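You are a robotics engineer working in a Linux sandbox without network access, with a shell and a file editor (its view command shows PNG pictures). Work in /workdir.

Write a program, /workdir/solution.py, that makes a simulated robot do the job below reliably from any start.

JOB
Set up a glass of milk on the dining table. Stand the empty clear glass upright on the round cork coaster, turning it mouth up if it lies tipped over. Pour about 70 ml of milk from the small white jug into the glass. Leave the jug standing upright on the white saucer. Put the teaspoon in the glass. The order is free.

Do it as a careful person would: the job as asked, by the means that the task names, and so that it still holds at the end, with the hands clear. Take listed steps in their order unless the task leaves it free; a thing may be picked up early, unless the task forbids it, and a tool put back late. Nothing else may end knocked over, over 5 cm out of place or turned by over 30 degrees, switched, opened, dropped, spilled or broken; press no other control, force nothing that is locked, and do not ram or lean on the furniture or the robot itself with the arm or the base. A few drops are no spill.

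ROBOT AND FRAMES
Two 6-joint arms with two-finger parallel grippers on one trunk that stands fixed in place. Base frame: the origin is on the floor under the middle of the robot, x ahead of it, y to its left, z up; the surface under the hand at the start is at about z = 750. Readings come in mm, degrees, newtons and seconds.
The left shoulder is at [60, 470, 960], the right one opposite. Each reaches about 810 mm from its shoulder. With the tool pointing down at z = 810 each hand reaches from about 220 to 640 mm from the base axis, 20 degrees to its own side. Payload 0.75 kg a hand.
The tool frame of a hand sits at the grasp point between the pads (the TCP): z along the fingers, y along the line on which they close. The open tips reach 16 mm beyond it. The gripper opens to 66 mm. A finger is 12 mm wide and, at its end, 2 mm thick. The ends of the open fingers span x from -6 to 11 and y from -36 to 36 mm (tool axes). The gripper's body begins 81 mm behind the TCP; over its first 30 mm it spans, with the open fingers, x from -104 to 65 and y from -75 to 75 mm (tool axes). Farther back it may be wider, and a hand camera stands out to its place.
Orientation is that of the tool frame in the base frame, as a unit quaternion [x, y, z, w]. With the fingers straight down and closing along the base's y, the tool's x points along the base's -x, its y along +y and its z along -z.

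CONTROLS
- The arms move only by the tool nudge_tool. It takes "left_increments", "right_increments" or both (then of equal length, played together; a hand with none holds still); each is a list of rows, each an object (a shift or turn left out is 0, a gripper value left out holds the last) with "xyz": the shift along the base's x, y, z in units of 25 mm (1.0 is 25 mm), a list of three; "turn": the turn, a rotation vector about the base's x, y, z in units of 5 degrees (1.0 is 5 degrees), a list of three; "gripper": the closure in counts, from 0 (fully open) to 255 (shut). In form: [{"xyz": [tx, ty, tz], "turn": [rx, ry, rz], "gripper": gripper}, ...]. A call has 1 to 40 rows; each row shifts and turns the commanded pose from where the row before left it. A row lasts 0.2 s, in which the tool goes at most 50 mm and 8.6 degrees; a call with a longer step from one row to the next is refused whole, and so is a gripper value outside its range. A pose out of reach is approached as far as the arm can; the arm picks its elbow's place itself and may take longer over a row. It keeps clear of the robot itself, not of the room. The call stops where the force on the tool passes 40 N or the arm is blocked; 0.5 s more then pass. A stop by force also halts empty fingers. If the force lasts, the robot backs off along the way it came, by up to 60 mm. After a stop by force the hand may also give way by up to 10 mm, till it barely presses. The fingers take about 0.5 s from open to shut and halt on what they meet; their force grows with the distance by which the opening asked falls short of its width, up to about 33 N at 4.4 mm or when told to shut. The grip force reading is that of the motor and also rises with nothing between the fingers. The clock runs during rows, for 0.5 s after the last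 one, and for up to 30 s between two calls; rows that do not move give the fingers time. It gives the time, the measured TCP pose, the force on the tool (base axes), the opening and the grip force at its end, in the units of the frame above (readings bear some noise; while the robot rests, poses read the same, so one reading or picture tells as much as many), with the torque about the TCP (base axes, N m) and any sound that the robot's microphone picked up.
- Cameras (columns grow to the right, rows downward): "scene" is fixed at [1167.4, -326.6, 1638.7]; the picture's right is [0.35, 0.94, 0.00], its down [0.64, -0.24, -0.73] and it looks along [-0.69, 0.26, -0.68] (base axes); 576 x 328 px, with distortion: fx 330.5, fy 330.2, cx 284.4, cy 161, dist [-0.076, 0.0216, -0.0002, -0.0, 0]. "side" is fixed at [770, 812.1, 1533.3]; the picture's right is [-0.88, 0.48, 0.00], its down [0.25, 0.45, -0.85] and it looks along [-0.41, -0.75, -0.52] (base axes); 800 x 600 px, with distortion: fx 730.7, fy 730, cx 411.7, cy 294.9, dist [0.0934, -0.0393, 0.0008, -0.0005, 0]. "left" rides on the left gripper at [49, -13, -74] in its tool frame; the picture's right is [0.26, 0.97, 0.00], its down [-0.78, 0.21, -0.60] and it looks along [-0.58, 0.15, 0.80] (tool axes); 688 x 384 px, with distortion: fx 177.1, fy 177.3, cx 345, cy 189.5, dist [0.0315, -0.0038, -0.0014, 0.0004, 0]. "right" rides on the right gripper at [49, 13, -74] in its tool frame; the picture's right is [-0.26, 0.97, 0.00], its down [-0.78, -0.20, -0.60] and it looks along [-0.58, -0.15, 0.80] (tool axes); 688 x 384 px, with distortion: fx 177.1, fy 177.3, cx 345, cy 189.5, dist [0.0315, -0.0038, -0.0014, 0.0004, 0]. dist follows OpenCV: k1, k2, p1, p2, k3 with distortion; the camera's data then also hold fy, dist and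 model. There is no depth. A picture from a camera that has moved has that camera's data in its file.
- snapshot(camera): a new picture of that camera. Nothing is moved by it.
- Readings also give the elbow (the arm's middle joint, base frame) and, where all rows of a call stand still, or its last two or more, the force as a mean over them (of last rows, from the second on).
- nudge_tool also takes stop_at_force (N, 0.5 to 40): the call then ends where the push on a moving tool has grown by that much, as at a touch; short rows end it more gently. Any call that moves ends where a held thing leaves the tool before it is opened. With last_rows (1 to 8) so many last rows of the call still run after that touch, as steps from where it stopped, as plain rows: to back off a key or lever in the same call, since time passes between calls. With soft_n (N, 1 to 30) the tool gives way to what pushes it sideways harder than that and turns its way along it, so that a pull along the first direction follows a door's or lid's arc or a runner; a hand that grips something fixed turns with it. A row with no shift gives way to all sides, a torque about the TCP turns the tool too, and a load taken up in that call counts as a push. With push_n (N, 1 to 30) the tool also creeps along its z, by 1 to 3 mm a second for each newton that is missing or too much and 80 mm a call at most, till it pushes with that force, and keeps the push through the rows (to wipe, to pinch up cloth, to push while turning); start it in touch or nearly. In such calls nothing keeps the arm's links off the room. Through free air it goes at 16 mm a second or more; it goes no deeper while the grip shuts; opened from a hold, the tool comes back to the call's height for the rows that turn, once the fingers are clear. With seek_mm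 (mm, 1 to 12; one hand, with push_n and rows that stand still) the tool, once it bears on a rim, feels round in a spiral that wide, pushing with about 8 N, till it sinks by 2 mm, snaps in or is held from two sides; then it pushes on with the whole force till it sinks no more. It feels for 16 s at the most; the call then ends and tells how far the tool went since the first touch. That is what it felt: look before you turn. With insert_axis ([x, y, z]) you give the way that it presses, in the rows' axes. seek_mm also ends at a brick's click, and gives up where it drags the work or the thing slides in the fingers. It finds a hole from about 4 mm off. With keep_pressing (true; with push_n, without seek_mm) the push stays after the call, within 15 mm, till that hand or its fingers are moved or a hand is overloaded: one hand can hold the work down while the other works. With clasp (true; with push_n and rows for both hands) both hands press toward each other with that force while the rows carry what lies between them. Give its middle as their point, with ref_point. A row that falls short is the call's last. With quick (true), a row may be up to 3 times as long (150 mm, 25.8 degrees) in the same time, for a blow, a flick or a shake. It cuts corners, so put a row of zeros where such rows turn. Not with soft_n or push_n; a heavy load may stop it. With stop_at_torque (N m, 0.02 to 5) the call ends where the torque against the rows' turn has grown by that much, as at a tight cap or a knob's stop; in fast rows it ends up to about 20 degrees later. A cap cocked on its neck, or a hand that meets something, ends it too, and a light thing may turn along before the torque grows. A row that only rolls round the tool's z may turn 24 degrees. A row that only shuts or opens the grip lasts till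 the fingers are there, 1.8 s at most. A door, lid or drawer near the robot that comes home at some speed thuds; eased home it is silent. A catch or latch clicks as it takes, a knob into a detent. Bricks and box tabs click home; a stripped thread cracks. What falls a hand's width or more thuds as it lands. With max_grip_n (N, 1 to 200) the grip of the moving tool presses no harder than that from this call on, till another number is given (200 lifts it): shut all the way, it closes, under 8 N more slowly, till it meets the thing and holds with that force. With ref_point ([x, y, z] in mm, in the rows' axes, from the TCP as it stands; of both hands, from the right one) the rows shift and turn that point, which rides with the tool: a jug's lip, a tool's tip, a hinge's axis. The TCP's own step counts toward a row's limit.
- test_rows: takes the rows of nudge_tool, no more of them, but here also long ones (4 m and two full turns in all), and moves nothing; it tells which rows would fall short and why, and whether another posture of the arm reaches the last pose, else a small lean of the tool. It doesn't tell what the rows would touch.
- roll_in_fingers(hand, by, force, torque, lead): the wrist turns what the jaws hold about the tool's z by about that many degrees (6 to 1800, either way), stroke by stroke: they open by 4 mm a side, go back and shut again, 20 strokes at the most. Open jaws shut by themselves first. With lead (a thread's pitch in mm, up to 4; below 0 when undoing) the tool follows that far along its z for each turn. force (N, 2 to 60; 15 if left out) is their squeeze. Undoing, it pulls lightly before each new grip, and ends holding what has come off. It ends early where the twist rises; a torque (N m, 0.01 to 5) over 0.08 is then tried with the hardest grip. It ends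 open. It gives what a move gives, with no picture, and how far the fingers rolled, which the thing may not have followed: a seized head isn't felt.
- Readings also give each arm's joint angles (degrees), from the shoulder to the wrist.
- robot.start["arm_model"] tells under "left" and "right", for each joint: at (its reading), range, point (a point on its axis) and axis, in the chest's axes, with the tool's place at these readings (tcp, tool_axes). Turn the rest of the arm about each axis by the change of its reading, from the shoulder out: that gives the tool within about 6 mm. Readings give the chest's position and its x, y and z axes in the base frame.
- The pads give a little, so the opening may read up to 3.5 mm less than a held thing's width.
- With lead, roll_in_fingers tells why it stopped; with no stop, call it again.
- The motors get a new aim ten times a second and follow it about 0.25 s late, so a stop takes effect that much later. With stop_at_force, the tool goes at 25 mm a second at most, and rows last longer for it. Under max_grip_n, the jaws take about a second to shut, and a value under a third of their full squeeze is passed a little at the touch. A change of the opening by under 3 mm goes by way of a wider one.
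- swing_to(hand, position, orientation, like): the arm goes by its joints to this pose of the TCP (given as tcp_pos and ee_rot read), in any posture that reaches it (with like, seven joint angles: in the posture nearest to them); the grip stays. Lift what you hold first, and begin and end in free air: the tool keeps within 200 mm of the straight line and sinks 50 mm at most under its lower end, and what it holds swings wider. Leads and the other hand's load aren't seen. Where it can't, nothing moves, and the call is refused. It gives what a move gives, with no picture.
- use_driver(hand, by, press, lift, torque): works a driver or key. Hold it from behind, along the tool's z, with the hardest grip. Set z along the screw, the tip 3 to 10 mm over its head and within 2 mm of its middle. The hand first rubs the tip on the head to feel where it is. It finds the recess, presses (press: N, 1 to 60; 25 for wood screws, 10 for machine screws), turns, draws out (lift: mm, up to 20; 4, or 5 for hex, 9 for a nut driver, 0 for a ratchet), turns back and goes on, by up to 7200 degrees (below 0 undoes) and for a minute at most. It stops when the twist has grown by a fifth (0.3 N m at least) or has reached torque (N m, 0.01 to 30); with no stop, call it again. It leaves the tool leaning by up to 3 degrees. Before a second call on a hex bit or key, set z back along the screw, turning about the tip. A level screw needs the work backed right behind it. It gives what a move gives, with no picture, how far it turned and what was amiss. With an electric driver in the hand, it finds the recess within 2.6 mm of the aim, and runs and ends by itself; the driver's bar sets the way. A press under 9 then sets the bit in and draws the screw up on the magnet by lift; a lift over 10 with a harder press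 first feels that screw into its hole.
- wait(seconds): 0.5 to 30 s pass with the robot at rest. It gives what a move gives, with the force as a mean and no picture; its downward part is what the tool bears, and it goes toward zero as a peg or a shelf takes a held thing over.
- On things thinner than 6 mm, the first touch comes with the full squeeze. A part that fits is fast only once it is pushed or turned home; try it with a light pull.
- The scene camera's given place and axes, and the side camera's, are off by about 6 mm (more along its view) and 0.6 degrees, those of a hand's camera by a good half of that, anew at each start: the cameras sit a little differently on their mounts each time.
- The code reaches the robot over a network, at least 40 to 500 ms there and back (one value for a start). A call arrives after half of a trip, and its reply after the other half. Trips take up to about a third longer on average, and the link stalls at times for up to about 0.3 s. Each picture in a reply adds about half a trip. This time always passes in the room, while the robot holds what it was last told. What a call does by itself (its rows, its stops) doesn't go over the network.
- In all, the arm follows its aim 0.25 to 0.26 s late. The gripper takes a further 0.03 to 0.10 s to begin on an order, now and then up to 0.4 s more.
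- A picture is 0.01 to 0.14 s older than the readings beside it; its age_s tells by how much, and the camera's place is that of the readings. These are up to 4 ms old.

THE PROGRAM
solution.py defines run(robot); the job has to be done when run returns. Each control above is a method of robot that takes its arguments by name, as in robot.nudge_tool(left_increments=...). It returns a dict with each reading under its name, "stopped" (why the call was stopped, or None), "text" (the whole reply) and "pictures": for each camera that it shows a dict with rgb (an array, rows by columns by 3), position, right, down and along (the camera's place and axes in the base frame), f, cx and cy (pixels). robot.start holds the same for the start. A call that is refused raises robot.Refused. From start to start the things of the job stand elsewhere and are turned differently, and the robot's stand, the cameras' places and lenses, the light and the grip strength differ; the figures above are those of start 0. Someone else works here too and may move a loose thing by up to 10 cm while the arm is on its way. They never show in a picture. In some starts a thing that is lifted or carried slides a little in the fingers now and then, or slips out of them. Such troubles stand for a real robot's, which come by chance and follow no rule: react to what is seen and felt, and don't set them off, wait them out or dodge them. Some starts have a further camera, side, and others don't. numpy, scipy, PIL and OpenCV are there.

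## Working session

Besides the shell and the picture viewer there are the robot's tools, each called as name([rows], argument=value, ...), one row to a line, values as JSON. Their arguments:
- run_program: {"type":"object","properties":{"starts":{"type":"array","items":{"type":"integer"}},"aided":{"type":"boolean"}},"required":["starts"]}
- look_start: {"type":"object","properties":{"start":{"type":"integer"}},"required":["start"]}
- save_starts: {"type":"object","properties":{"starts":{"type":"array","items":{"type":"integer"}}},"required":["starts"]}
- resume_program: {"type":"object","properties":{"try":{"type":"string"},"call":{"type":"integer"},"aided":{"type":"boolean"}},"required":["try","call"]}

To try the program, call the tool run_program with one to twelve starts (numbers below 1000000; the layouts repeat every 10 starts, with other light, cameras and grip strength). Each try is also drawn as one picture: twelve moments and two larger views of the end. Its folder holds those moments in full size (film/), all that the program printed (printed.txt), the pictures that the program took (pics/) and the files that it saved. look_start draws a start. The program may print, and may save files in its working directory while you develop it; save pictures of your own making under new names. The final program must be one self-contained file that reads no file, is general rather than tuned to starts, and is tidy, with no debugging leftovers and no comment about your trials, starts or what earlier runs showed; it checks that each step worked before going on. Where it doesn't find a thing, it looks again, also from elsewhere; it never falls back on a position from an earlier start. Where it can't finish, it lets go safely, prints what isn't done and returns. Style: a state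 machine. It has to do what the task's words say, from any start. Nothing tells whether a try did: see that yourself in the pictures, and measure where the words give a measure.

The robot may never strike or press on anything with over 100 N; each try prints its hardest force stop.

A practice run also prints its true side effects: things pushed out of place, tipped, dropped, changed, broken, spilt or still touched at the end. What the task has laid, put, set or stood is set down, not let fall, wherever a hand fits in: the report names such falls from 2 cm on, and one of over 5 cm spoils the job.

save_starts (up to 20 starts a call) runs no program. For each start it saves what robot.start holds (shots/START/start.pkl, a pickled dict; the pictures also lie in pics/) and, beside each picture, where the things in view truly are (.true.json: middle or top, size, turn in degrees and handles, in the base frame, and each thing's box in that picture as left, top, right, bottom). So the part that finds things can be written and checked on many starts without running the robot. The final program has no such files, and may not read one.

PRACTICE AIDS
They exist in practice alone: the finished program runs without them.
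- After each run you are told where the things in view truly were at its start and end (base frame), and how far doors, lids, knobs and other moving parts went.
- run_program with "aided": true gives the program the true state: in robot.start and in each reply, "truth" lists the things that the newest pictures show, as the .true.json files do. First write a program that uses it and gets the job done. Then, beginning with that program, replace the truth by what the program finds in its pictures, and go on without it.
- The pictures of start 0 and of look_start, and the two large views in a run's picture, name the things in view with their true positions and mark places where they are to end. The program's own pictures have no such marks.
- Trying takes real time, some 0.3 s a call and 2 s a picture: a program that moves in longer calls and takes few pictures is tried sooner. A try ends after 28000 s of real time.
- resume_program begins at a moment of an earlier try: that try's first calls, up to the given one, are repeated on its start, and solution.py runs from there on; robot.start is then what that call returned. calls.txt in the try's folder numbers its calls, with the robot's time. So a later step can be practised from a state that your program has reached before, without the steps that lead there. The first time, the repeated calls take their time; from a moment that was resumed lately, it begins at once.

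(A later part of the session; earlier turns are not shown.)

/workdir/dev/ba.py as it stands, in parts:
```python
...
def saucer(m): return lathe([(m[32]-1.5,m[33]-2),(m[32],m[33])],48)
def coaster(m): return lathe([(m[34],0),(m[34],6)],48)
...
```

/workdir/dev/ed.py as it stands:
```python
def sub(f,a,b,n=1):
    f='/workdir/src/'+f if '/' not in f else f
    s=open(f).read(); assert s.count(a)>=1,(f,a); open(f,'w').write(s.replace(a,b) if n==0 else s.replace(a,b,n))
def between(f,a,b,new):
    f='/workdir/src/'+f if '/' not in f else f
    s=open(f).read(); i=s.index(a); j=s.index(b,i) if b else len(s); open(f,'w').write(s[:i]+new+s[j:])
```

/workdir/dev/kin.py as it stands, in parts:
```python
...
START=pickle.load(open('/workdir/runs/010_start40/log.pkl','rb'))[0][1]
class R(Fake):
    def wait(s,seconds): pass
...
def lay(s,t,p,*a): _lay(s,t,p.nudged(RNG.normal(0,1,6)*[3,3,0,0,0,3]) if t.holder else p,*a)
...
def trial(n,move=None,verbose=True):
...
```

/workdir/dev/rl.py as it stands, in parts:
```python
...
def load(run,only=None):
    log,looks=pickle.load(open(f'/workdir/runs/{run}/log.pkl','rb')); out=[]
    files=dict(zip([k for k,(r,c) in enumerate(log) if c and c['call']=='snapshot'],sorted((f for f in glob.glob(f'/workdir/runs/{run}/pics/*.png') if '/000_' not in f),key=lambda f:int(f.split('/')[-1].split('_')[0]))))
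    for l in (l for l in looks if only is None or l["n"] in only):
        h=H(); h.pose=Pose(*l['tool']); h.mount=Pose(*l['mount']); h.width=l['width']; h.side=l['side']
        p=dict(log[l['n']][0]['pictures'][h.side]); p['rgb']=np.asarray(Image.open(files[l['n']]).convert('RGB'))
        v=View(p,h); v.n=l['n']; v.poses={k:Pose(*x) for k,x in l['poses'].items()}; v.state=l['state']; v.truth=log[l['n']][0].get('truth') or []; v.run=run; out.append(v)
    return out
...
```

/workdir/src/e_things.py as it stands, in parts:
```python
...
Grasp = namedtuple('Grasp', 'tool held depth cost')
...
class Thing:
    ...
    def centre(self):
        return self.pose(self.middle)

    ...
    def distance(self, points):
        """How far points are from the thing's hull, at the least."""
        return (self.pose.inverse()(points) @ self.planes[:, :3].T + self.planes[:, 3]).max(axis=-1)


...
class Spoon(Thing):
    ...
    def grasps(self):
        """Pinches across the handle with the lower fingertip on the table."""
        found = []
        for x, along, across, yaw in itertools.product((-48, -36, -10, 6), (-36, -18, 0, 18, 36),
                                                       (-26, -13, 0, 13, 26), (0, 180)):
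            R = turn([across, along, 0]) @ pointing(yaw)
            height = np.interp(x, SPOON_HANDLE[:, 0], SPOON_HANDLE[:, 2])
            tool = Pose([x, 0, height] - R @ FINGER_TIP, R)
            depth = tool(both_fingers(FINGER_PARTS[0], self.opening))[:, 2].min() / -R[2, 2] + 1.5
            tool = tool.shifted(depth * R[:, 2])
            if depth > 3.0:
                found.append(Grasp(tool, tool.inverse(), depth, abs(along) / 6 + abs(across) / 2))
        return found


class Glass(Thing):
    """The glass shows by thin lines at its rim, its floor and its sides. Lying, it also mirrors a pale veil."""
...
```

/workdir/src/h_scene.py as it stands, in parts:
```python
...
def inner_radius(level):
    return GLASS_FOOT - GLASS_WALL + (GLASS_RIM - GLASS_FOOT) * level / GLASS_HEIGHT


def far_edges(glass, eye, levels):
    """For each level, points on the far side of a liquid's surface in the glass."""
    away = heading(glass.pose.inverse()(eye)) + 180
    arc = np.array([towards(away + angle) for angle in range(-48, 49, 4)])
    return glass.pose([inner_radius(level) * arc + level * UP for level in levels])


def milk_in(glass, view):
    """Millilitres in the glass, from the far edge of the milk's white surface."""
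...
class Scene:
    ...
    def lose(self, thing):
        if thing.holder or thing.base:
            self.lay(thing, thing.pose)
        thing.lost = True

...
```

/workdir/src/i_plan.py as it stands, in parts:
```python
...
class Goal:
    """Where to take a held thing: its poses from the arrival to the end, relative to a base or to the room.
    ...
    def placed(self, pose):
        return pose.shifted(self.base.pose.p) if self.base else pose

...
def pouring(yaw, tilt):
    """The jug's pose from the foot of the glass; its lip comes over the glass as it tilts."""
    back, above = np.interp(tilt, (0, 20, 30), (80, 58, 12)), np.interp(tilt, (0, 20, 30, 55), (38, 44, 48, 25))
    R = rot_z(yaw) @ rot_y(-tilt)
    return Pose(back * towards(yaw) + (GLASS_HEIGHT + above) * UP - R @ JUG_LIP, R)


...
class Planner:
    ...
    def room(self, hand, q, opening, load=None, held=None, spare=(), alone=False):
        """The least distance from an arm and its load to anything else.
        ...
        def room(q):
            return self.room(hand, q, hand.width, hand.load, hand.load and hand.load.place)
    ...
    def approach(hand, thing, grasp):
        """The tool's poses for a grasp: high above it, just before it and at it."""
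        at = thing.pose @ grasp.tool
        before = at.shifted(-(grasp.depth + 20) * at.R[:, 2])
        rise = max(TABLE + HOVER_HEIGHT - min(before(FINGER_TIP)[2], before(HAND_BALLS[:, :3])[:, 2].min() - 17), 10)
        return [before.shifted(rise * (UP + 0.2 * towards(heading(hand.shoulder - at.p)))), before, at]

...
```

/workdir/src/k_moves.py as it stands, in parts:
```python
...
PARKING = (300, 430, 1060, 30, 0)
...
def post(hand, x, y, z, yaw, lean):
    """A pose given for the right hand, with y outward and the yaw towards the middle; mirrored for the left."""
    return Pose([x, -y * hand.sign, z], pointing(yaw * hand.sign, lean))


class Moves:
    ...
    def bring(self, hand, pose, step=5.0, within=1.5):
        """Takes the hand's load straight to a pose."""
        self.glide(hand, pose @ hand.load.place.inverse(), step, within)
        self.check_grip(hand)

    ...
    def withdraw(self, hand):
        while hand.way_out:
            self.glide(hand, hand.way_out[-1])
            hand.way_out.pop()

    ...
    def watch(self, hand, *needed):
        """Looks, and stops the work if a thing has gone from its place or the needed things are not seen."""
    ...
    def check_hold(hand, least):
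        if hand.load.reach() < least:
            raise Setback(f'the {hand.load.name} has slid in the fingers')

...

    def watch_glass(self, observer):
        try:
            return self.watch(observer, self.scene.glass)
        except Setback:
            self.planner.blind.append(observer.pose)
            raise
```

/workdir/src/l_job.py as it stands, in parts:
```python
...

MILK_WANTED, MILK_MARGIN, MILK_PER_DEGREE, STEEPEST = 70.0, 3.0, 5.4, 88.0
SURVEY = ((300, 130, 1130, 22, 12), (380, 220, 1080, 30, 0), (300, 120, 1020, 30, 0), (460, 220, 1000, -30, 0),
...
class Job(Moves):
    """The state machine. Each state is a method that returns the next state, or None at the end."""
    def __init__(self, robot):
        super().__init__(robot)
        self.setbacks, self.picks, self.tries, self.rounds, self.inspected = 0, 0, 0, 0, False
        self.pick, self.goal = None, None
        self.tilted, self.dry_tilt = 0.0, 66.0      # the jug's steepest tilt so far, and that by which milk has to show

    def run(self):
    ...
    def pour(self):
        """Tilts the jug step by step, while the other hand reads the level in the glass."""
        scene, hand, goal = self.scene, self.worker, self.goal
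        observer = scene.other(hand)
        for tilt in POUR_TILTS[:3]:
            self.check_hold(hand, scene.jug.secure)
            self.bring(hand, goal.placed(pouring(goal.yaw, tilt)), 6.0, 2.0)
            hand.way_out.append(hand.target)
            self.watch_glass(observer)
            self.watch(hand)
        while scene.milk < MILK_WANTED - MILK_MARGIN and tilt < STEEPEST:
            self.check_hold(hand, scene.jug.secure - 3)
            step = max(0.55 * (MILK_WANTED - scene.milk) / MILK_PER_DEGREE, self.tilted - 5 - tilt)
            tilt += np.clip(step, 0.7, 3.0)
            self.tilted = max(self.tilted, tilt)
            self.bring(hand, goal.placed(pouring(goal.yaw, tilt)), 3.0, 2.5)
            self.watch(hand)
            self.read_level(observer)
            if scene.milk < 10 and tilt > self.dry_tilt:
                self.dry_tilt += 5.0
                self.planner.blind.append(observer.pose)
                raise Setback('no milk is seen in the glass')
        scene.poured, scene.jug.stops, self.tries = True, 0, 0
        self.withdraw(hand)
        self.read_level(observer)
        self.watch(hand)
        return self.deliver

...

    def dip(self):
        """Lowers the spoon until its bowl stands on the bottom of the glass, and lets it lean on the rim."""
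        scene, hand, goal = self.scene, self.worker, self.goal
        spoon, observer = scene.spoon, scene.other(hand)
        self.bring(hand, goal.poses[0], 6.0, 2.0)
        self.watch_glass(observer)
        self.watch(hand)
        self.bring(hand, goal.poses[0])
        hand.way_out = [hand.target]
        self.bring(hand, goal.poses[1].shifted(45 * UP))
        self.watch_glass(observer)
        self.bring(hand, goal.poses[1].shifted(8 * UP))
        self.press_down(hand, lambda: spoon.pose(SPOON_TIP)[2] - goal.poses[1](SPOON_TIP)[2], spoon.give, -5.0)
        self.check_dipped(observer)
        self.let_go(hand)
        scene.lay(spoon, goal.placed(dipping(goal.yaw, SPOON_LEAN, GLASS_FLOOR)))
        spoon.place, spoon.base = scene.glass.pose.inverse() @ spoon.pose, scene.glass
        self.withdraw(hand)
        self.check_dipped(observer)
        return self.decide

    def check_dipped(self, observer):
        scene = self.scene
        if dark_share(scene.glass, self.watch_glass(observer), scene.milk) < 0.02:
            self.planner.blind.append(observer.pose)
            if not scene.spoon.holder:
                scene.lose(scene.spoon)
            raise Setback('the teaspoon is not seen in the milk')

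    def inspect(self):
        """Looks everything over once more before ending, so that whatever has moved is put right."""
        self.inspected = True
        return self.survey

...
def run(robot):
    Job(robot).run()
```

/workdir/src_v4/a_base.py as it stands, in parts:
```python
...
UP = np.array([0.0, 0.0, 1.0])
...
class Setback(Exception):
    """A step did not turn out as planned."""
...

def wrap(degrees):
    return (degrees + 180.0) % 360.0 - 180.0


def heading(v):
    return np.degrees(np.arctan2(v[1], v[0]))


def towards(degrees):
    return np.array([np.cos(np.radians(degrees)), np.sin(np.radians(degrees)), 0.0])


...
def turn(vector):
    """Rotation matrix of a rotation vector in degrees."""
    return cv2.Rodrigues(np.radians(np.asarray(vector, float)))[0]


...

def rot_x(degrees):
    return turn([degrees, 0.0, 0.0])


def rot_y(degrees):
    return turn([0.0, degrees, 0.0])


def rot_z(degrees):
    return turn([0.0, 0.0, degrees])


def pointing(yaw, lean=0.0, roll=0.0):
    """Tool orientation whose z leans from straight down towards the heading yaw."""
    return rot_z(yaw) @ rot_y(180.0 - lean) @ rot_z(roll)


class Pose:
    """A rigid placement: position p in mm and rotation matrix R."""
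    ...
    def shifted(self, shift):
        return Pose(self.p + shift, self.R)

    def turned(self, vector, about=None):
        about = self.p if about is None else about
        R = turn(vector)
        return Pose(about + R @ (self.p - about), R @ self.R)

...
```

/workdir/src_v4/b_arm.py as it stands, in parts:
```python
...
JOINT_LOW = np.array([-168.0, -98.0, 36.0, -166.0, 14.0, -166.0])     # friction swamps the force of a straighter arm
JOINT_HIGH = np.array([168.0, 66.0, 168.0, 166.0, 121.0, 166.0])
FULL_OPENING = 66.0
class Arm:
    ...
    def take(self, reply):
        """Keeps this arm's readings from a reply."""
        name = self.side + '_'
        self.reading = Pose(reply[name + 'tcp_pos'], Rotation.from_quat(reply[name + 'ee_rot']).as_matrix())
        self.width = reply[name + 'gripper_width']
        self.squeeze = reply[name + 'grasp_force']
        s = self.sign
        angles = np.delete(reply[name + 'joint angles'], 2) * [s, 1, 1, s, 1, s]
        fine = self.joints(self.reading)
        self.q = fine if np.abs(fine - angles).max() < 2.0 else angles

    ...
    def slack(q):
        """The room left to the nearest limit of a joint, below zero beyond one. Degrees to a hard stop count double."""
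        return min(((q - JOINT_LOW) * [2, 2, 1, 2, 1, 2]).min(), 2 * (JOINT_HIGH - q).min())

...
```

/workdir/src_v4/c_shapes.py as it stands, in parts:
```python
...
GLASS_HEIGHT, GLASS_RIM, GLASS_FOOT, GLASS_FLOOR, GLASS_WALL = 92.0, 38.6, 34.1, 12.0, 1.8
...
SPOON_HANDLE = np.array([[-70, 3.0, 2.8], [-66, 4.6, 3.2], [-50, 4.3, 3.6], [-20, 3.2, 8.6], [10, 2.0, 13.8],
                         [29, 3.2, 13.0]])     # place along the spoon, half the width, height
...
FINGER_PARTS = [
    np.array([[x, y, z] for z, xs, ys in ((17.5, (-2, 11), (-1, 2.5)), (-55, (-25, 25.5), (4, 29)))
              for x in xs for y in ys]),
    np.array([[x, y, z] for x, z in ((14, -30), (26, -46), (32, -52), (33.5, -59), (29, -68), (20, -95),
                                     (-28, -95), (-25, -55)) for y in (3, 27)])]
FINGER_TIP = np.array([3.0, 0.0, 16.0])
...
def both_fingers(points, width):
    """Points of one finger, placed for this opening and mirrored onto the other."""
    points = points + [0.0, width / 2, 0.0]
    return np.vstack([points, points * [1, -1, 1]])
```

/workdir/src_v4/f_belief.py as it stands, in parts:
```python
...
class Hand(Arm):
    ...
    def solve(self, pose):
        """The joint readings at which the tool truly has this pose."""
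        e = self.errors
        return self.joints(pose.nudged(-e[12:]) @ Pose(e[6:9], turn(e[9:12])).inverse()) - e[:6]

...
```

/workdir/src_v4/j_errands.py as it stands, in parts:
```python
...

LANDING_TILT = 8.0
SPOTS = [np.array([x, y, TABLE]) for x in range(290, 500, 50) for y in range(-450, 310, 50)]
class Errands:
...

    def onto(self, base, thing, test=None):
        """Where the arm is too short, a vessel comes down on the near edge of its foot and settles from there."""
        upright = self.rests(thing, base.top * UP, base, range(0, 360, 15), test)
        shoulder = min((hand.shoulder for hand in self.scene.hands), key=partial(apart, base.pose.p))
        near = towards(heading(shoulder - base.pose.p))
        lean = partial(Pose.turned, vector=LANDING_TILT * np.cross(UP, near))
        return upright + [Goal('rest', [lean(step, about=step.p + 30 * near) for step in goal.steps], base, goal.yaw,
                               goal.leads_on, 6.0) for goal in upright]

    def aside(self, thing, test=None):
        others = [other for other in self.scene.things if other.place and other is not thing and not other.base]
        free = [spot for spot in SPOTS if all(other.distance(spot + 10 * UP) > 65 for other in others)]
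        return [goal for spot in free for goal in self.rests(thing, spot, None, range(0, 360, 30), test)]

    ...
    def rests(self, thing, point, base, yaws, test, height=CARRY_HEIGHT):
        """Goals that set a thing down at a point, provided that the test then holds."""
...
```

```bash
cd /workdir && grep -n "def seek" -A22 src/l_job.py | head -40; grep -n "seek" dev/tail.py | cut -c1-120; cat > dev/t25.py <<'E'
exec(open('/workdir/dev/off.py').read())
D=pickle.load(open('/tmp/milk.pkl','rb')); levels=np.arange(0,70,.25)
def vol(l): return np.pi*inner_radius((l+GLASS_FLOOR)/2)**2*(l-GLASS_FLOOR)/1000
def new(rgb):
    rgb=np.maximum(rgb,0)
    white=np.median(rgb.min(2),1); plain=np.median(100*(rgb[...,2]+6)/(np.maximum(rgb[...,0],rgb[...,2])+6),1)
    beneath=lambda p: ndimage.minimum_filter1d(p,33,mode='nearest')[np.maximum(np.arange(len(p))-26,0)]
    pale=(beneath(plain)>60)&(beneath(white)>85)&(levels>GLASS_FLOOR)&(levels<64)
    fall=-ndimage.gaussian_filter1d(white,4,order=1)*pale
    edge=np.argmax(fall)
    if edge==0 or beneath(white)[edge]<1.3*white[edge+16]: return 0.,0,0,0
    return vol(levels[edge]),beneath(plain)[edge],beneath(white)[edge],white[edge+16]
S=[]
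for d in D:
    r=new(d['rgb'])
    if abs(r[0]-d['ml'])>1.5: print(d['run'],d['n'],d['tilt'],d['ml'],np.round(r),d['coaster'])
    if r[0]>8: S.append(r)
S=np.array(S); print(len(D),len(S),np.percentile(S,[0,1,5,50],axis=0).round(),np.percentile(S[:,2]/S[:,3],[0,1,5]))
E
python dev/t25.py
```

```text
64:    def seek(self):
65-        """Looks round the places where the missing things were last seen."""
66-        scene = self.scene
67-        for thing in [thing for thing in scene.missing() if thing.place]:
68-            hand = min(scene.hands, key=lambda hand: (bool(hand.load), apart(hand.shoulder, thing.centre)))
69-            scene.find(self.sweep(hand, self.planner.viewpoints(hand, thing.centre)), [thing], 0.5)
70-        return self.survey if scene.missing() else self.decide
71-
72-    def decide(self):
73-        """Chooses the next step."""
74-        scene = self.scene
75-        if scene.missing() or not scene.is_aligned():
76-            if self.rounds < len(SURVEY_SHIFTS):
77-                return self.seek if scene.is_aligned() else self.survey
78-            print('Not found: ' + (', '.join(thing.name for thing in scene.missing()) or 'a landmark') + '.')
79-            return self.give_up
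80-        self.rounds = 0
81-        if scene.holding():
82-            return self.deliver
83-        due = Errands(self.planner, 0).due()
84-        if not due:
85-            return self.finish if self.inspected else self.inspect
86-        for least, least_of_pick, thing, goals in self.options(due) if self.picks < MOST_PICKS else ():
79:    for name in 'calibrate survey seek take deliver put_down set_down pour dip inspect recover give_up finish'.split(
015_start50 184 56.5 4.3 [0. 0. 0. 0.] False
016_start73 185 57.2 4.3 [0. 0. 0. 0.] True
016_start76 191 62.5 29.2 [28. 70. 86.  5.] True
016_start76 215 70.5 72.7 [69. 70. 85.  4.] True
016_start78 205 69.9 0.0 [ 69.  64. 101.  18.] False
016_start78 305 71.8 0.0 [ 72.  65. 103.  15.] False
324 230 [[ 13.  64.  85.   3.]
 [ 14.  64.  88.   4.]
 [ 20.  65. 105.   8.]
 [ 59.  81. 139.  19.]] [1.62 2.26 3.29]
```

```bash
cd /workdir && sed -i 's/(beneath(plain)>60)&(beneath(white)>85)/(beneath(plain)>PL)\&(beneath(white)>WH)/; s/^D=pickle/PL,WH=map(float,sys.argv[1:3]); D=pickle/' dev/t25.py && for a in "55 60" "50 50" "45 40"; do echo == $a; python dev/t25.py $a; done
```

```text
== 55 60
016_start73 185 57.2 4.3 [0. 0. 0. 0.] True
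016_start78 205 69.9 0.0 [ 69.  64. 101.  18.] False
016_start78 305 71.8 0.0 [ 72.  65. 103.  15.] False
324 230 [[ 13.  64.  78.   3.]
 [ 14.  64.  88.   4.]
 [ 20.  65. 105.   8.]
 [ 59.  81. 139.  19.]] [1.62 2.26 3.29]
== 50 50
014_start63 176 56.9 0.0 [ 3. 51. 71. 13.] True
016_start72 250 54.1 0.0 [161.  67.  51.  28.] False
016_start78 205 69.9 0.0 [ 69.  64. 101.  18.] False
016_start78 305 71.8 0.0 [ 72.  65. 103.  15.] False
324 231 [[ 13.  64.  51.   3.]
 [ 14.  64.  85.   4.]
 [ 20.  65. 103.   8.]
 [ 59.  80. 139.  19.]] [1.62 1.99 3.25]
== 45 40
014_start63 142 32.3 0.0 [ 3. 46. 52. 13.] True
014_start63 176 56.9 0.0 [ 3. 51. 71. 13.] True
015_start63 191 32.9 0.0 [ 3. 49. 61. 15.] True
015_start63 222 53.7 0.0 [ 2. 47. 51. 11.] True
016_start78 205 69.9 0.0 [ 69.  64. 101.  18.] False
016_start78 305 71.8 0.0 [ 72.  65. 103.  15.] False
324 230 [[ 13.  64.  78.   3.]
 [ 14.  64.  88.   4.]
 [ 20.  65. 105.   8.]
 [ 59.  81. 139.  19.]] [1.62 2.26 3.29]
```

```bash
cd /workdir && cat > dev/t26.py <<'E'
import sys; sys.argv=['',"55","60"]
src=open('/workdir/dev/t25.py').read().split('S=[]')[0]; exec(src)
S=[];E=[]
for d in D:
    rgb=np.maximum(d['rgb'],0); r=new(rgb)
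    white=np.median(rgb.min(2),1); plain=np.median(100*(rgb[...,2]+6)/(np.maximum(rgb[...,0],rgb[...,2])+6),1)
    if r[0]>8:
        e=np.argmin(abs(vol(levels)-r[0])); S.append([plain[:e-10].min(),white[:e-10].min(),plain[24:e-10].min(),white[24:e-10].min(),plain[:e-10].mean(),white[:e-10].mean()])
    elif d['tilt']<55: E.append([plain[:70].min(),white[:70].min(),plain[24:70].min(),white[24:70].min(),plain[:70].mean(),white[:70].mean()])
print(np.percentile(S,[0,1,5,50],axis=0).round()); print(np.percentile(E,[50,90,95,100],axis=0).round())
E
python dev/t26.py
```

```text
[[ 53.  44.  64.  79.  67.  99.]
 [ 56.  52.  64.  89.  68. 120.]
 [ 60.  71.  65. 107.  68. 134.]
 [ 80. 136.  81. 140.  87. 177.]]
[[37. 10. 37. 10. 51. 38.]
 [56. 22. 56. 22. 73. 60.]
 [61. 24. 61. 24. 78. 65.]
 [62. 29. 62. 29. 82. 72.]]
```

```bash
cd /workdir && cat > /tmp/e3.py <<'E'
exec(open('/workdir/dev/ed.py').read())
between('h_scene.py','def milk_in(glass, view):','def dark_share','''def milk_in(glass, view):
    """Millilitres in the glass, from the far edge of the milk's white surface."""
    levels = np.arange(GLASS_FLOOR / 2, 70.0, 0.25)
    pixels = view.project(far_edges(glass, view.pose.p, levels))
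    white, plain = (np.median(view.sample(channel, pixels), axis=1) for channel in ('white', 'plain'))
    pale_beneath = np.roll(np.minimum.accumulate((plain > 52) & (white > 45)), 14)
    edge = np.argmax(-ndimage.gaussian_filter1d(white, 4, order=1) * pale_beneath * (levels > GLASS_FLOOR) * (levels < 64))
    if edge == 0 or white[:edge - 12].mean() < 1.4 * white[edge + 16]:
        return 0.0
    return np.pi * inner_radius((levels[edge] + GLASS_FLOOR) / 2) ** 2 * (levels[edge] - GLASS_FLOOR) / 1000


''')
E
python /tmp/e3.py; cat > dev/t27.py <<'E'
exec(open('/workdir/dev/off.py').read())
D=pickle.load(open('/tmp/milk.pkl','rb'))
class V:
    pose=Pose([0,0,0])
    def project(s,x): return None
    def sample(s,c,p):
        rgb=np.maximum(s.rgb[24:],0); return rgb.min(2) if c=='white' else 100*(rgb[...,2]+6)/(np.maximum(rgb[...,0],rgb[...,2])+6)
g=Glass(); g.place=Pose([100,0,0]); last=None
for d in D:
    v=V(); v.rgb=d['rgb']; m=milk_in(g,v)
    if abs(m-d['ml'])>1: print('\nDIFF',d['run'],d['n'],d['tilt'],d['ml'],round(m))
    if d['run'][:3]=='016':
        if d['run']!=last: print('\n',d['run'][9:],end=' ')
        last=d['run']; print('%.0f:%.0f'%(d['tilt'],m),end=' ')
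E
python dev/t27.py
```

```text
DIFF 016_start48 138 33.2 0.0 5

 48 33:5 55:0 57:0 60:20 63:34 66:54 68:63 68:64 70:64 70:70 1:69 
 57 33:1 54:1 57:1 60:24 63:35 66:49 69:61 69:71 2:65 
 70 33:1 54:1 57:1 60:22 63:33 66:48 69:60 70:64 70:65 71:65 71:74 2:68 
 71 33:0 54:0 57:0 60:22 63:37 66:46 69:64 69:71 0:66 
 72 33:0 54:0 56:0 60:25 63:39 66:49 68:47 70:75 3:65 
 73 33:0 54:0 57:4 60:17 63:35 66:44 69:59 70:62 71:71 2:66 
 74 33:0 54:0 58:1 59:1 62:30 66:49 68:57 70:67 2:63 
 75 32:0 54:0 57:0 60:18 63:34 66:53 68:58 69:67 1:62 
 76 32:0 54:0 57:1 60:14 62:29 66:45 68:56 70:65 70:73 1:66 
 77 33:0 54:0 57:0 60:24 63:37 66:49 69:61 69:71 0:66 
 78 33:0 54:0 57:0 60:21 63:34 66:50 68:58 69:62 
DIFF 016_start78 205 69.9 0.0 69
70:69 58:59 59:60 63:60 65:60 66:60 67:60 68:60 69:60 70:60 71:64 
DIFF 016_start78 305 71.8 0.0 72
72:72 1:66 
 79 33:1 54:1 57:1 60:15 63:32 66:47 68:56 70:67 1:63 
```

```bash
cd /workdir && cat > /tmp/e4.py <<'E'
exec(open('/workdir/dev/ed.py').read())
sub('h_scene.py','''    pale_beneath = np.roll(np.minimum.accumulate((plain > 52) & (white > 45)), 14)
    edge = np.argmax(-ndimage.gaussian_filter1d(white, 4, order=1) * pale_beneath * (levels > GLASS_FLOOR) * (levels < 64))
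''','''    pale_beneath = np.roll(np.minimum.accumulate((plain > 52) & (white > 45)), 14)
    fall = -ndimage.gaussian_filter1d(white, 4, order=1) * (levels > GLASS_FLOOR) * (levels < 64)
    edge = np.argmax(fall * pale_beneath)
''')
between('l_job.py','        while scene.milk < MILK_WANTED - MILK_MARGIN','    def dip(self):','''        while scene.milk < MILK_WANTED - 1 and tilt < STEEPEST:
            self.check_hold(hand, scene.jug.secure - 3)
            step = max(0.55 * (MILK_WANTED - scene.milk) / MILK_PER_DEGREE, self.tilted - 5 - tilt)
            tilt += np.clip(step, 0.7, 3.0)
            self.tilted = max(self.tilted, tilt)
            self.bring(hand, goal.placed(pouring(goal.yaw, tilt)), 3.0, 2.5)
            self.watch(hand)
            self.read_level(observer)
            if scene.milk < MILK_PER_DEGREE * (tilt - self.dry_tilt):
                self.dry_tilt += 5.0
                self.distrust(observer, 'too little milk is seen in the glass')
        scene.poured, scene.jug.stops, self.tries = True, 0, 0
        self.withdraw(hand)
        self.read_level(observer)       # the level sinks a little once the flow has stopped
        scene.poured = scene.milk > MILK_WANTED - MILK_MARGIN or tilt >= STEEPEST
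        self.watch(hand)
        return self.deliver

    def read_level(self, observer):
        """Reads the milk until it has stopped rising. A leap or a drop counts once a second lookout shows it too."""
        scene = self.scene
        for _ in range(6):
            self.robot.wait(seconds=2.0)
            reading = milk_in(scene.glass, self.watch_glass(observer))
            rise = reading - scene.milk
            if not -16 < rise < 40 and abs(reading - self.doubted) > 10:
                self.doubted = reading
                self.distrust(observer, f'a reading of {reading:.0f} ml is unlikely')
            scene.milk = reading
            scene.glass.filled |= reading > 0
            if rise < 1.5 or reading > MILK_WANTED + 2:
                return

''')
sub('l_job.py',"MILK_WANTED, MILK_MARGIN, MILK_PER_DEGREE, STEEPEST = 70.0, 3.0, 5.4, 88.0","MILK_WANTED, MILK_MARGIN, MILK_PER_DEGREE, STEEPEST = 70.0, 8.0, 5.4, 88.0")
sub('l_job.py',"""        self.tilted, self.dry_tilt = 0.0, 66.0      # the jug's steepest tilt so far, and that by which milk has to show
""","""        self.tilted, self.dry_tilt = 0.0, 65.0      # the jug's steepest tilt so far, and that by which milk has to flow
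        self.doubted = np.inf                       # the last unlikely reading of the milk
""")
between('l_job.py',"            self.planner.blind.append(observer.pose)\n            if not scene.spoon.holder:","    def inspect",'''            if not scene.spoon.holder:
                scene.lose(scene.spoon)
            self.distrust(observer, 'the teaspoon is not seen in the milk')

''')
between('k_moves.py','    def watch_glass(self, observer):',None,'''    def watch_glass(self, observer):
        try:
            return self.watch(observer, self.scene.glass)
        except Setback as setback:
            self.distrust(observer, str(setback))

    def distrust(self, observer, reason):
        """Stops the work, and has the glass watched from elsewhere next time."""
        self.planner.blind.append(observer.pose)
        raise Setback(reason)
''')
# landing tilts
between('j_errands.py','    def onto(self, base, thing, test=None):','    def aside','''    def onto(self, base, thing, test=None):
        """Where the arm is too short, a vessel comes down on the near edge of its foot and settles from there."""
        def leaning(step, tilt):
            return step.turned(tilt * np.cross(UP, near), step.p + 30 * near)

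        upright = self.rests(thing, base.top * UP, base, range(0, 360, 15), test)
        shoulder = min((hand.shoulder for hand in self.scene.hands), key=partial(apart, base.pose.p))
        near = towards(heading(shoulder - base.pose.p))
        return [Goal('rest', [leaning(step, tilt) for step in goal.steps], base, goal.yaw, goal.leads_on, 0.8 * tilt)
                for tilt in LANDING_TILTS for goal in upright]

''')
sub('j_errands.py',"LANDING_TILT = 8.0","LANDING_TILTS = (0.0, 6.0, 12.0)")
E
python /tmp/e4.py; cat dev/kk.sh; sed -n 1,200p dev/kinr.py | cut -c1-220; sed -n 1,100p dev/kin.py | cut -c1-240
```

```text
#!/bin/bash
cd /workdir; python dev/kin.py 0 2 4 6 8 > /tmp/k1.txt 2>&1 & python dev/kin.py 1 3 5 7 9 > /tmp/k2.txt 2>&1; wait; cat /tmp/k1.txt /tmp/k2.txt | tr -d '\n' | sed -E 's/([0-9] (OK|FAILED))/\n\1/g; s/   / |/g; s/ -> / >/g; s/ q3 /q/g; s/teaspoon/spoon/g' | cut -c1-420
"""random layouts and random shifts for the planner"""
__name__='x'; exec(open('/workdir/dev/kin.py').read())
def layout(r,wide):
    def move(s):
        while True:
            U=r.uniform
            P={s.coaster:Pose([U(250,410),U(-40,185),750]),s.jug:Pose([U(300,465),U(-350,-150),750],rot_z(U(0,360))),s.saucer:Pose([U(495,665),U(-470,-260),750]),s.spoon:Pose([U(440,640),U(-20,190),750],rot_z(U(0,360))),
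               s.glass:lying((479+U(-35,5),-86+U(-45,5)),180+U(-8,8)) if r.random()<.8 else Pose([U(400,500),U(-150,-50),750]),s.tin:Pose([600,-100,750])}
            if wide: t=s.things[r.choice([0,1,2,4,5])]; P[t]=P[t].shifted(U(40,100)*towards(U(0,360)))
            for t in P: t.place=P[t]
            if all(a.distance(b.pose(b.skin)).min()>15 for a in P for b in P if a is not b) and min(t.pose(t.corners)[:,0].min() for t in P)>200: break
        global DESC; DESC=' '.join('%s(%.0f,%.0f,%.0f)'%(t.name[:5],*t.centre[:2],t.pose.yaw if t is not s.glass else t.pose.tilt) for t in P if t is not s.tin)
    return move
if sys.argv[1]=='one':
    k=int(sys.argv[2]); trial(0,layout(np.random.default_rng(k),k%2),True); print(DESC)
else:
  for k in range(int(sys.argv[1]),int(sys.argv[2])):
    t0=time.time(); import io
    b=io.StringIO()
    with contextlib.redirect_stdout(b): ok,sb,n=trial(0,layout(np.random.default_rng(k),k%2),True)
    import re; q=min(map(int,re.findall(r'q3 (\d+)',b.getvalue())),default=0)
    print(k,'OK' if ok else 'FAILED','sb',sb,'picks',n,'q3',q,'%.0fs'%(time.time()-t0),DESC if not ok or sb else '',flush=True)
"""planner-only test: ideal arms, perfect sight"""
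exec(open('/workdir/dev/off.py').read())
LAY=[((403,176),(371,-311,88),(626,-424),(454,-15,-138),(445,-113)),((339,80),(319,-188,7),(542,-344),(466,147,-60),(479,-86)),((304,41),(399,-157,133),(651,-286),(441,163,112),(482,-103)),
((298,-36),(463,-225,91),(627,-268),(563,28,136),(479,-86)),((313,-30),(311,-177,97),(536,-406),(443,161,-173),(479,-86)),((368,-33),(377,-324,1),(576,-279),(632,109,-177),(474,-131)),
((338,3),(362,-296,108),(543,-270),(578,70,74),(479,-86)),((251,135),(412,-349,-83),(652,-283),(635,123,157),(479,-86)),((319,170),(319,-273,-84),(664,-396),(473,184,81),(479,-86)),((367,-23),(309,-271,-12),(498,-466),(571,181,-78),(479,-86
START=pickle.load(open('/workdir/runs/010_start40/log.pkl','rb'))[0][1]
class R(Fake):
    def wait(s,seconds): pass
def ideal_run(h,path,grip=None,**o):
    h.q=h.wanted=np.array(path[-1]); h.reading=h.forward(h.q); h.rows=getattr(h,'rows',0)+len(path); h.minq3=min(getattr(h,'minq3',99),min(q[2] for q in path))
Arm.run=ideal_run; Arm.settle=lambda h,*a,**k:0
def grip(h,o,**k): h.width=max(o,4)
Arm.grip=grip
Scene.look=lambda s,h:(None,s.known())
def press(h,height,*a): h.run([h.solve(h.target.shifted(-height()*UP))])
Moves.press_down=staticmethod(press)
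_attach=Scene.attach
def attach(s,t,h,g): _attach(s,t,h,g); t.place=JOB.pick.grasp.held.turned(RNG.normal(0,1,3)*[3,2,3]*(t is not s.spoon),FINGER_TIP).shifted([0,0,abs(RNG.normal(0,2))*(t is not s.spoon)])
Scene.attach=attach
RNG=np.random.default_rng(0); dark_share=lambda *a:1
Scene.find=lambda *a:None
_lay=Scene.lay
def lay(s,t,p,*a): _lay(s,t,p.nudged(RNG.normal(0,1,6)*[3,3,0,0,0,3]) if t.holder else p,*a)
Scene.lay=lay
def milk_in(g,v):
    global MILK
    MILK=max(MILK,(JOB.scene.jug.pose.tilt-55)*5.4); return MILK
def trial(n,move=None,verbose=True):
    global JOB,MILK
    MILK=0; JOB=job=Job(R(START)); s=job.scene; c,j,sa,sp,g=LAY[n]
    P={s.coaster:Pose([*c,750]),s.jug:Pose(np.r_[j[:2],750]-18.1*towards(j[2]),rot_z(j[2])),s.saucer:Pose([*sa,750]),s.spoon:Pose([*sp[:2],750],rot_z(sp[2])),s.glass:lying(g,180),s.tin:Pose([600,-100,750])}
    for t in P: s.lay(t,P[t])
    if move: move(s)
    for h in s.hands: h.aligned=True; h.run([h.solve(post(h,*PARKING))])
    state=job.decide; out=[]; t0=time.time(); sb=0
    while state:
        name=state.__name__
        try:
            for h in s.hands: h.minq3=99
            if name in('finish','inspect'): ok=s.glass_is_placed() and s.jug_is_placed() and s.spoon.base and s.poured; break
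            state=state()
            if name=='take': p=job.pick; tip=p.grasp.tool(FINGER_TIP); out.append('\n   %s %s e%.0f %s q3 %.0f'%(p.hand.side[0],p.thing.name,p.ease,'x%.0f c%.0f'%(tip[0],p.grasp.cost) if p.thing is s.spoon else 'b%.0f'%heading(tip),p.hand.m
            if name in('deliver','put_down') and job.goal: g=job.goal; out.append('-> %s %s y%d'%(g.kind,g.base.name if g.base else g.poses[-1].p[:2].astype(int),g.yaw))
            if name in('set_down','pour','dip'): out.append('q3 %.0f'%job.worker.minq3)
        except Setback as e:
            out.append('\n   !! %s: %s'%(name,e)); sb+=1; state=job.recover if sb<3 else job.finish
    if verbose or not ok or sb: print(n,'OK' if ok else 'FAILED','%.0fs'%(time.time()-t0),*out,flush=True)
    return ok,sb,job.picks
if __name__=='__main__':
    for n in map(int,sys.argv[1:] or range(10)): trial(n)
```

```bash
cd /workdir && cat > /tmp/e5.py <<'E'
exec(open('/workdir/dev/ed.py').read())
sub('e_things.py','''        for x, along, across, yaw in itertools.product((-48, -36, -10, 6), (-36, -18, 0, 18, 36),
                                                       (-26, -13, 0, 13, 26), (0, 180)):''','''        for x, along, across, yaw in itertools.product((-48, -36, -10, 6), (-48, -36, -18, 0, 18, 36, 48),
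                                                       (-39, -26, -13, 0, 13, 26, 39), (0, 180)):''')
sub('b_arm.py',"168.0, 66.0, 168.0","168.0, 68.0, 168.0")
E
python /tmp/e5.py; sed -i 's/^Scene.look=lambda s,h:/Scene.look=lambda s,h,**k:/' dev/kin.py; time dev/kk.sh; echo; for k in 22 36 41 59; do python dev/kinr.py $k $((k+1)); done > /tmp/a.txt & for k in 99 107 108 115 69 95; do python dev/kinr.py $k $((k+1)); done; wait; cat /tmp/a.txt
```

```text
0 OK 7s | r glass e25 b180q99 >rest [290 -50] y90q92 | r jug e25 b-42q93 >pour glass y330q80 >rest saucer y285q57 | l glass e25 b0q69 >rest coaster y120q98 | r spoon e25 x3 c3q67 >rest [440 |0] y240q65 | l spoon e25 x-36 c6q62 >dip glass y255q73
2 OK 7s | r jug e25 b42q97 >rest [ 440 -250] y120q97 | r glass e25 b180q97 >rest [ 290 -100] y90q99 | r jug e25 b42q99 >pour glass y105q67 >rest saucer y135q57 | r glass e25 b0q58 >rest coaster y285q58 | l spoon e25 x-48 c0q69 >dip glass y30q72
4 OK 5s | r jug e25 b42q99 >rest [ 290 -200] y90q99 | r glass e20 b180q98 >rest coaster y105q78 | r jug e25 b-42q79 >pour glass y330q73 >rest saucer y285q83 | l spoon e25 x-48 c0q71 >dip glass y60q78
6 OK 6s | r glass e25 b180q98 >rest coaster y90q71 | r jug e25 b-42q74 >pour glass y330q55 >rest saucer y300q67 | l spoon e16 x6 c13q52 >rest [490  50] y0q61 | l spoon e25 x-36 c6q62 >dip glass y30q69
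8 OK 5s | r glass e25 b180q98 >rest [290 -50] y90q90 | r jug e25 b42q93 >pour glass y330q76 >rest saucer y345q61 | l glass e25 b0q69 >rest coaster y105q99 | l spoon e25 x-48 c0q71 >dip glass y30q89
1 OK 4s | r glass e16 b180q98 >rest [290 -50] y90q92 | r jug e25 b42q92 >pour glass y330q75 >rest saucer y300q69 | l glass e25 b0q69 >rest coaster y105q91 | l spoon e25 x-48 c0q87 >dip glass y210q80
3 OK 7s | r glass e25 b180q98 >rest coaster y105q83 | r jug e25 b-42q71 >pour glass y330q73 >rest saucer y285q60 | l spoon e17 x2 c12q61 >rest [440  50] y90q74 | l spoon e25 x-37 c3q62 >rest [440  50] y90q64 | r spoon e25 x-34 c6q67 >dip glass y150q67
5 OK 6s | r glass e25 b180q99 >rest coaster y90q75 | r jug e25 b-42q77 >pour glass y330q50 >rest saucer y240q53 | l spoon e14 x-12 c12q56 >rest [490 100] y210q81 | l spoon e25 x-36 c6q67 >dip glass y195q72
7 OK 25s | r glass e25 b180q98 >rest [290 -50] y90q89 | r jug e25 b42q90 >pour glass y330q72 >rest saucer y165q58 | l glass e25 b0q70 >rest coaster y105q99 | l spoon e14 x-14 c6q55 >rest [490 100] y210q65 | l spoon e25 x-36 c6q66 >dip glass y30q87
9 OK 5s | r glass e25 b180q98 >rest [ 390 -150] y90q91 | r jug e25 b42q93 >pour glass y330q75 >rest saucer y300q92 | r glass e25 b0q75 >rest coaster y105q59 | l spoon e22 x-48 c0q58 >dip glass y180q70

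99 OK sb 0 picks 5 q3 57 8s 
107 OK sb 0 picks 5 q3 49 8s 
108 OK sb 0 picks 5 q3 56 6s 
115 FAILED sb 0 picks 3 q3 60 5s coast(386,158,0) jug(432,-235,146) sauce(647,-413,0) teasp(615,-18,1) glass(445,-86,87)
69 FAILED sb 0 picks 2 q3 79 323s coast(359,125,0) jug(294,-351,-166) sauce(723,-360,0) teasp(619,42,169) glass(466,-88,87)
95 FAILED sb 0 picks 0 q3 0 59s coast(337,165,0) jug(322,-264,148) sauce(576,-436,0) teasp(596,146,150) glass(380,-148,87)
22 OK sb 0 picks 4 q3 44 6s 
36 OK sb 0 picks 5 q3 48 7s 
41 FAILED sb 0 picks 4 q3 55 5s coast(491,90,0) jug(331,-199,-54) sauce(554,-363,0) teasp(561,51,-136) glass(478,-114,87)
59 FAILED sb 0 picks 3 q3 69 4s coast(344,146,0) jug(326,-258,67) sauce(524,-423,0) teasp(634,2,-24) glass(472,-126,87)
real	0m48.717s
user	1m19.405s
sys	0m0.106s
```

```bash
cd /workdir && cat > dev/kins.py <<'E'
"""spoon shifted by the other person"""
__name__='x'; exec(open('/workdir/dev/kin.py').read())
import io,re
for n in map(int,sys.argv[1:]):
    res=[]
    for a in range(0,360,30):
        ok_=[True]
        def move(s):
            s.lay(s.glass,Pose([*s.coaster.pose.p[:2],756])); s.lay(s.jug,Pose([*s.saucer.pose.p[:2],756],rot_z(200))); s.poured=True; s.milk=70
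            s.spoon.place=s.spoon.place.shifted(92*towards(a))
            ok_[0]=all(b.distance(s.spoon.pose(s.spoon.skin)).min()>10 for b in s.things if b is not s.spoon)
            global W; W=s.spoon.centre[:2].round()
            if not ok_[0]: raise KeyError
        b=io.StringIO(); t0=time.time()
        try:
            with contextlib.redirect_stdout(b): ok,sb,p=trial(n,move,True)
        except KeyError: res.append('x'); continue
        q=min(map(int,re.findall(r'q3 (\d+)',b.getvalue())),default=0)
        res.append('%d/%d'%(p,q) if ok else 'FAIL%s'%W)
    print(n,*res,flush=True)
E
python dev/kins.py 0 1 2 3 4 > /tmp/a.txt & python dev/kins.py 5 6 7 8 9; wait; cat /tmp/a.txt
```

```text
5 FAIL[724. 109.] 2/48 2/51 2/60 2/60 2/57 2/62 2/59 2/52 2/44 FAIL[678.  29.] FAIL[712.  63.]
6 FAIL[670.  70.] 2/53 2/57 1/52 1/66 1/67 2/58 2/60 2/59 x x FAIL[658.  24.]
7 FAIL[727. 123.] 2/51 2/53 2/55 2/64 2/69 2/63 2/51 2/55 2/48 FAIL[681.  43.] FAIL[715.  77.]
8 1/61 1/56 1/74 1/89 1/99 2/98 2/66 1/64 1/62 1/63 2/56 2/61
9 2/57 1/54 1/61 1/71 1/84 1/88 1/87 1/71 1/58 1/65 2/60 2/56
0 2/52 2/57 1/58 2/57 2/60 1/66 1/73 2/65 2/65 2/55 2/64 2/53
1 1/61 1/65 1/65 1/97 1/99 1/99 x x 2/56 1/53 1/76 1/67
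2 2/64 1/58 1/71 1/84 1/96 1/96 1/83 2/77 1/52 2/54 2/62 2/67
3 FAIL[655.  28.] 2/48 2/62 2/62 2/56 3/64 2/61 2/66 x x x FAIL[643. -18.]
4 2/64 1/56 1/71 1/82 1/95 1/95 1/94 1/82 1/64 1/65 2/58 2/55
```

```bash
cd /workdir && cat > dev/t28.py <<'E'
__name__='x'; exec(open('/workdir/dev/kin.py').read())
job=Job(R(START)); s=job.scene; s.lay(s.tin,Pose([600,-100,750]))
for h in s.hands: h.run([h.solve(post(h,*PARKING))])
for spot in ((664,82,73),(670,70,74),(658,24,74),(655,28,136),(678,29,-177),(681,43,157),(712,63,-177),(724,109,-177),(643,-18,136),(615,-18,1),(634,2,-24)):
    s.lay(s.spoon,Pose([*spot[:2],750],rot_z(spot[2]))); out=[]
    for skews,op in (((0,),20),((-30,30),30),((-45,45),36)):
        best=[]
        for x,along,across,yaw,skew in itertools.product((-60,-48,-36,-10,6),(-60,-54,-48,-42,-36,-18,0,18,36,42,48,54,60),(-39,-26,-13,0,13,26,39),(0,180),skews):
            Rm=rot_z(skew)@turn([across,along,0])@pointing(yaw); height=np.interp(x,SPOON_HANDLE[:,0],SPOON_HANDLE[:,2])
            tool=Pose([x,0,height]-Rm@FINGER_TIP,Rm); depth=tool(both_fingers(FINGER_PARTS[0],op))[:,2].min()/-Rm[2,2]+1.5; tool=tool.shifted(depth*Rm[:,2])
            if depth<3: continue
            g=Grasp(tool,None,depth,0)
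            for h in s.hands:
                if h.slack(h.solve(s.spoon.pose@tool))<0: continue
                path=[h.solve(p) for p in job.planner.approach(h,s.spoon,g)]
                sl=min(map(h.slack,path)); rm=min(job.planner.room(h,q,op,spare=[s.spoon],alone=True) for q in path)
                best.append((round(min(sl,1.5*(rm-3))),round(sl),round(rm),h.side[0],x,along,across,skew,*path[2][[1,2,4]].round().astype(int).tolist(),round(min(q[2] for q in path))))
        out.append(max(best,default=None))
    print(spot,*out,sep='\n    ')
E
python dev/t28.py
```

```text
(664, 82, 73)
    (6, 6, 28, 'l', 6, 18, -39, 0, 65, 47, 26, 47)
    (6, 6, 22, 'l', 6, 36, -26, 30, 64, 50, 23, 50)
    (5, 5, 27, 'l', 6, 42, -13, 45, 66, 47, 27, 47)
(670, 70, 74)
    None
    (3, 3, 7, 'l', 6, 42, -26, 30, 66, 49, 20, 49)
    (3, 3, 17, 'l', 6, 48, -13, 45, 67, 47, 21, 47)
(658, 24, 74)
    None
    None
    None
(655, 28, 136)
    None
    (0, 0, 7, 'l', 6, 42, -26, -30, 67, 47, 18, 47)
    (-64, 0, -40, 'l', 6, 60, 26, 45, 68, 56, 19, 56)
(678, 29, -177)
    None
    None
    None
(681, 43, 157)
    None
    None
    None
(712, 63, -177)
    None
    None
    None
(724, 109, -177)
    None
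    None
    None
(643, -18, 136)
    None
    None
    None
(615, -18, 1)
    (2, 2, 5, 'l', -10, -42, -26, 0, 67, 47, 20, 47)
    (5, 5, 14, 'l', -36, -42, 0, -30, 66, 47, 29, 47)
    (-8, 1, -2, 'l', -10, -48, 13, -45, 67, 47, 21, 47)
(634, 2, -24)
    (8, 8, 14, 'l', -36, -42, 0, 0, 64, 51, 28, 51)
    (9, 9, 14, 'l', -36, -42, 0, -30, 64, 52, 27, 52)
    (-7, 2, -2, 'l', -36, -48, 0, -45, 67, 48, 35, 48)
```

```bash
cd /workdir && sed -i 's/(-48, -36, -18, 0, 18, 36, 48),/(-43, -36, -18, 0, 18, 36, 43),/' src/e_things.py && (for k in 22 36 41 59; do python dev/kinr.py $k $((k+1)); done > /tmp/a.txt & for k in 99 107 108 115; do python dev/kinr.py $k $((k+1)); done; wait; cat /tmp/a.txt); python dev/kinr.py one 41; cat > dev/t29.py <<'E'
__name__='x'; exec(open('/workdir/dev/kin.py').read())
def move(s):
    s.lay(s.glass,Pose([*s.coaster.pose.p[:2],756])); s.lay(s.jug,Pose([*s.saucer.pose.p[:2],756],rot_z(200))); s.poured=True; s.milk=70; s.lay(s.spoon,Pose([664,82,750],rot_z(73)))
trial(6,move)
E
python dev/t29.py
```

```text
99 OK sb 0 picks 5 q3 57 9s 
107 FAILED sb 0 picks 3 q3 62 6s coast(354,67,0) jug(365,-202,177) sauce(508,-383,0) teasp(638,15,-66) glass(434,-32,87)
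108 OK sb 0 picks 5 q3 56 7s 
115 FAILED sb 0 picks 3 q3 60 6s coast(386,158,0) jug(432,-235,146) sauce(647,-413,0) teasp(615,-18,1) glass(445,-86,87)
22 OK sb 0 picks 4 q3 44 7s 
36 OK sb 0 picks 5 q3 48 7s 
41 FAILED sb 0 picks 4 q3 55 6s coast(491,90,0) jug(331,-199,-54) sauce(554,-363,0) teasp(561,51,-136) glass(478,-114,87)
59 OK sb 0 picks 4 q3 51 6s 
0 FAILED 6s 
   r jug e25 b42 q3 99 -> rest [ 390 -250] y300 q3 98 
   r glass e25 b180 q3 99 -> rest [290 -50] y90 q3 90 
   r jug e25 b42 q3 90 -> pour glass y330 q3 78 -> rest saucer y300 q3 66 
   l glass e25 b0 q3 69 -> rest coaster y120 q3 55
coast(491,90,0) jug(331,-199,-54) sauce(554,-363,0) teasp(561,51,-136) glass(478,-114,87)
6 OK 4s 
   l teaspoon e6 x5 c22 q3 47 -> rest [490 250] y180 q3 75 
   l teaspoon e25 x-48 c0 q3 70 -> dip glass y195 q3 68
```

```bash
cd /workdir && cat > /tmp/e6.py <<'E'
exec(open('/workdir/dev/ed.py').read())
between('e_things.py',"        found = []\n        for x, along, across, yaw","            R = turn([across, along, 0])",'''        found, alongs, acrosses = [], (-48, -42, -36, -18, 0, 18, 36, 42, 48), range(-39, 40, 13)
        for x, along, across, yaw in itertools.product((-48, -36, -10, 6), alongs, acrosses, (0, 180)):
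''')
E
python /tmp/e6.py; ./mk.sh; awk 'length>120{print FILENAME": "FNR": "length}' src/*.py; python - <<'E'
import ast,re,collections
s=open('/workdir/final.py').read(); t=ast.parse(s)
names=set()
for n in ast.walk(t):
    if isinstance(n,(ast.FunctionDef,ast.ClassDef)): names.add(n.name)
    elif isinstance(n,ast.Name) and isinstance(n.ctx,ast.Store): names.add(n.id)
    elif isinstance(n,ast.Attribute) and isinstance(n.ctx,ast.Store): names.add(n.attr)
    elif isinstance(n,ast.arg): names.add(n.arg)
    elif isinstance(n,ast.alias): names.add((n.asname or n.name))
c=collections.Counter(re.findall(r'[A-Za-z_]\w*',s)); print([n for n in names if c[n]<2])
E
cat src/0* 2>/dev/null | head; head -5 final.py; dev/kk.sh | cut -c1-60; python dev/sv.py 016_start77 016_start76 016_start70
```

```text
['__call__', 'rot_x', '__matmul__', 'wrap', 'squeeze']
import contextlib
import itertools
from collections import namedtuple
from functools import lru_cache, partial


0 OK 10s | r glass e25 b180q99 >rest [290 -50] y90q92 | r ju
2 OK 8s | r jug e25 b42q97 >rest [ 440 -250] y120q97 | r gla
4 OK 6s | r jug e25 b42q99 >rest [ 290 -200] y90q99 | r glas
6 OK 8s | r glass e25 b180q98 >rest coaster y90q71 | r jug e
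8 OK 5s | r glass e25 b180q98 >rest [290 -50] y90q90 | r jug
1 OK 5s | r glass e16 b180q98 >rest [290 -50] y90q92 | r jug
3 OK 9s | r glass e25 b180q98 >rest coaster y105q83 | r jug 
5 OK 7s | r glass e25 b180q99 >rest coaster y90q75 | r jug e
7 OK 29s | r glass e25 b180q98 >rest [290 -50] y90q89 | r ju
9 OK 6s | r glass e25 b180q98 >rest [ 390 -150] y90q91 | r j
01677 decide 12 12s 0a 0aa 0 0 0 0 0a 3 0a 0 0X 0 | drift [ 1. -1.] sauc2 coas1 jug2 tea 3 teas5 glas2
01676 decide 12 8s 0aaa 0 0 0 0 0 0aa 0X 0 0 0 0 | drift [ 2. -1.] sauc6 coas2 jug5 tea 7 teas2 glas5
01670 decide 12 8s 0aaa 0 0 0 0 0 0aa 0 0 0 0 0 | drift [-5.  0.] sauc3 coas5 jug1 tea 4 teas1 glas4
```

```bash
cd /workdir && cat > /tmp/e7.py <<'E'
exec(open('/workdir/dev/ed.py').read())
between('a_base.py','def wrap(degrees):','def heading','')
between('a_base.py','def rot_x(degrees):','def rot_y','')
sub('b_arm.py',"        self.squeeze = reply[name + 'grasp_force']\n","")
sub('a_base.py','import contextlib\n','''"""Sets up a glass of milk: the glass on the coaster, 70 ml poured in, the jug on the saucer, the teaspoon in the glass.

The hand cameras find the things by their known shapes, and the same pictures correct the arms' readings. The state
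machine Job, at the end of the file, chooses each step from what is known by then and checks it by sight and touch.
"""
import contextlib
''')
E
python /tmp/e7.py; ./mk.sh; awk 'length>120{print FILENAME": "FNR": "length}' src/*.py; grep -n "wrap(\|rot_x\|squeeze" dev/tail.py dev/kin*.py dev/sv.py dev/rl.py dev/off.py | cut -c1-100; python dev/kin.py 1 | head -3
```

```text
1 OK 4s 
   r glass e16 b180 q3 98 -> rest [290 -50] y90 q3 92 
   r jug e25 b42 q3 92 -> pour glass y330 q3 75 -> rest saucer y300 q3 69 
```

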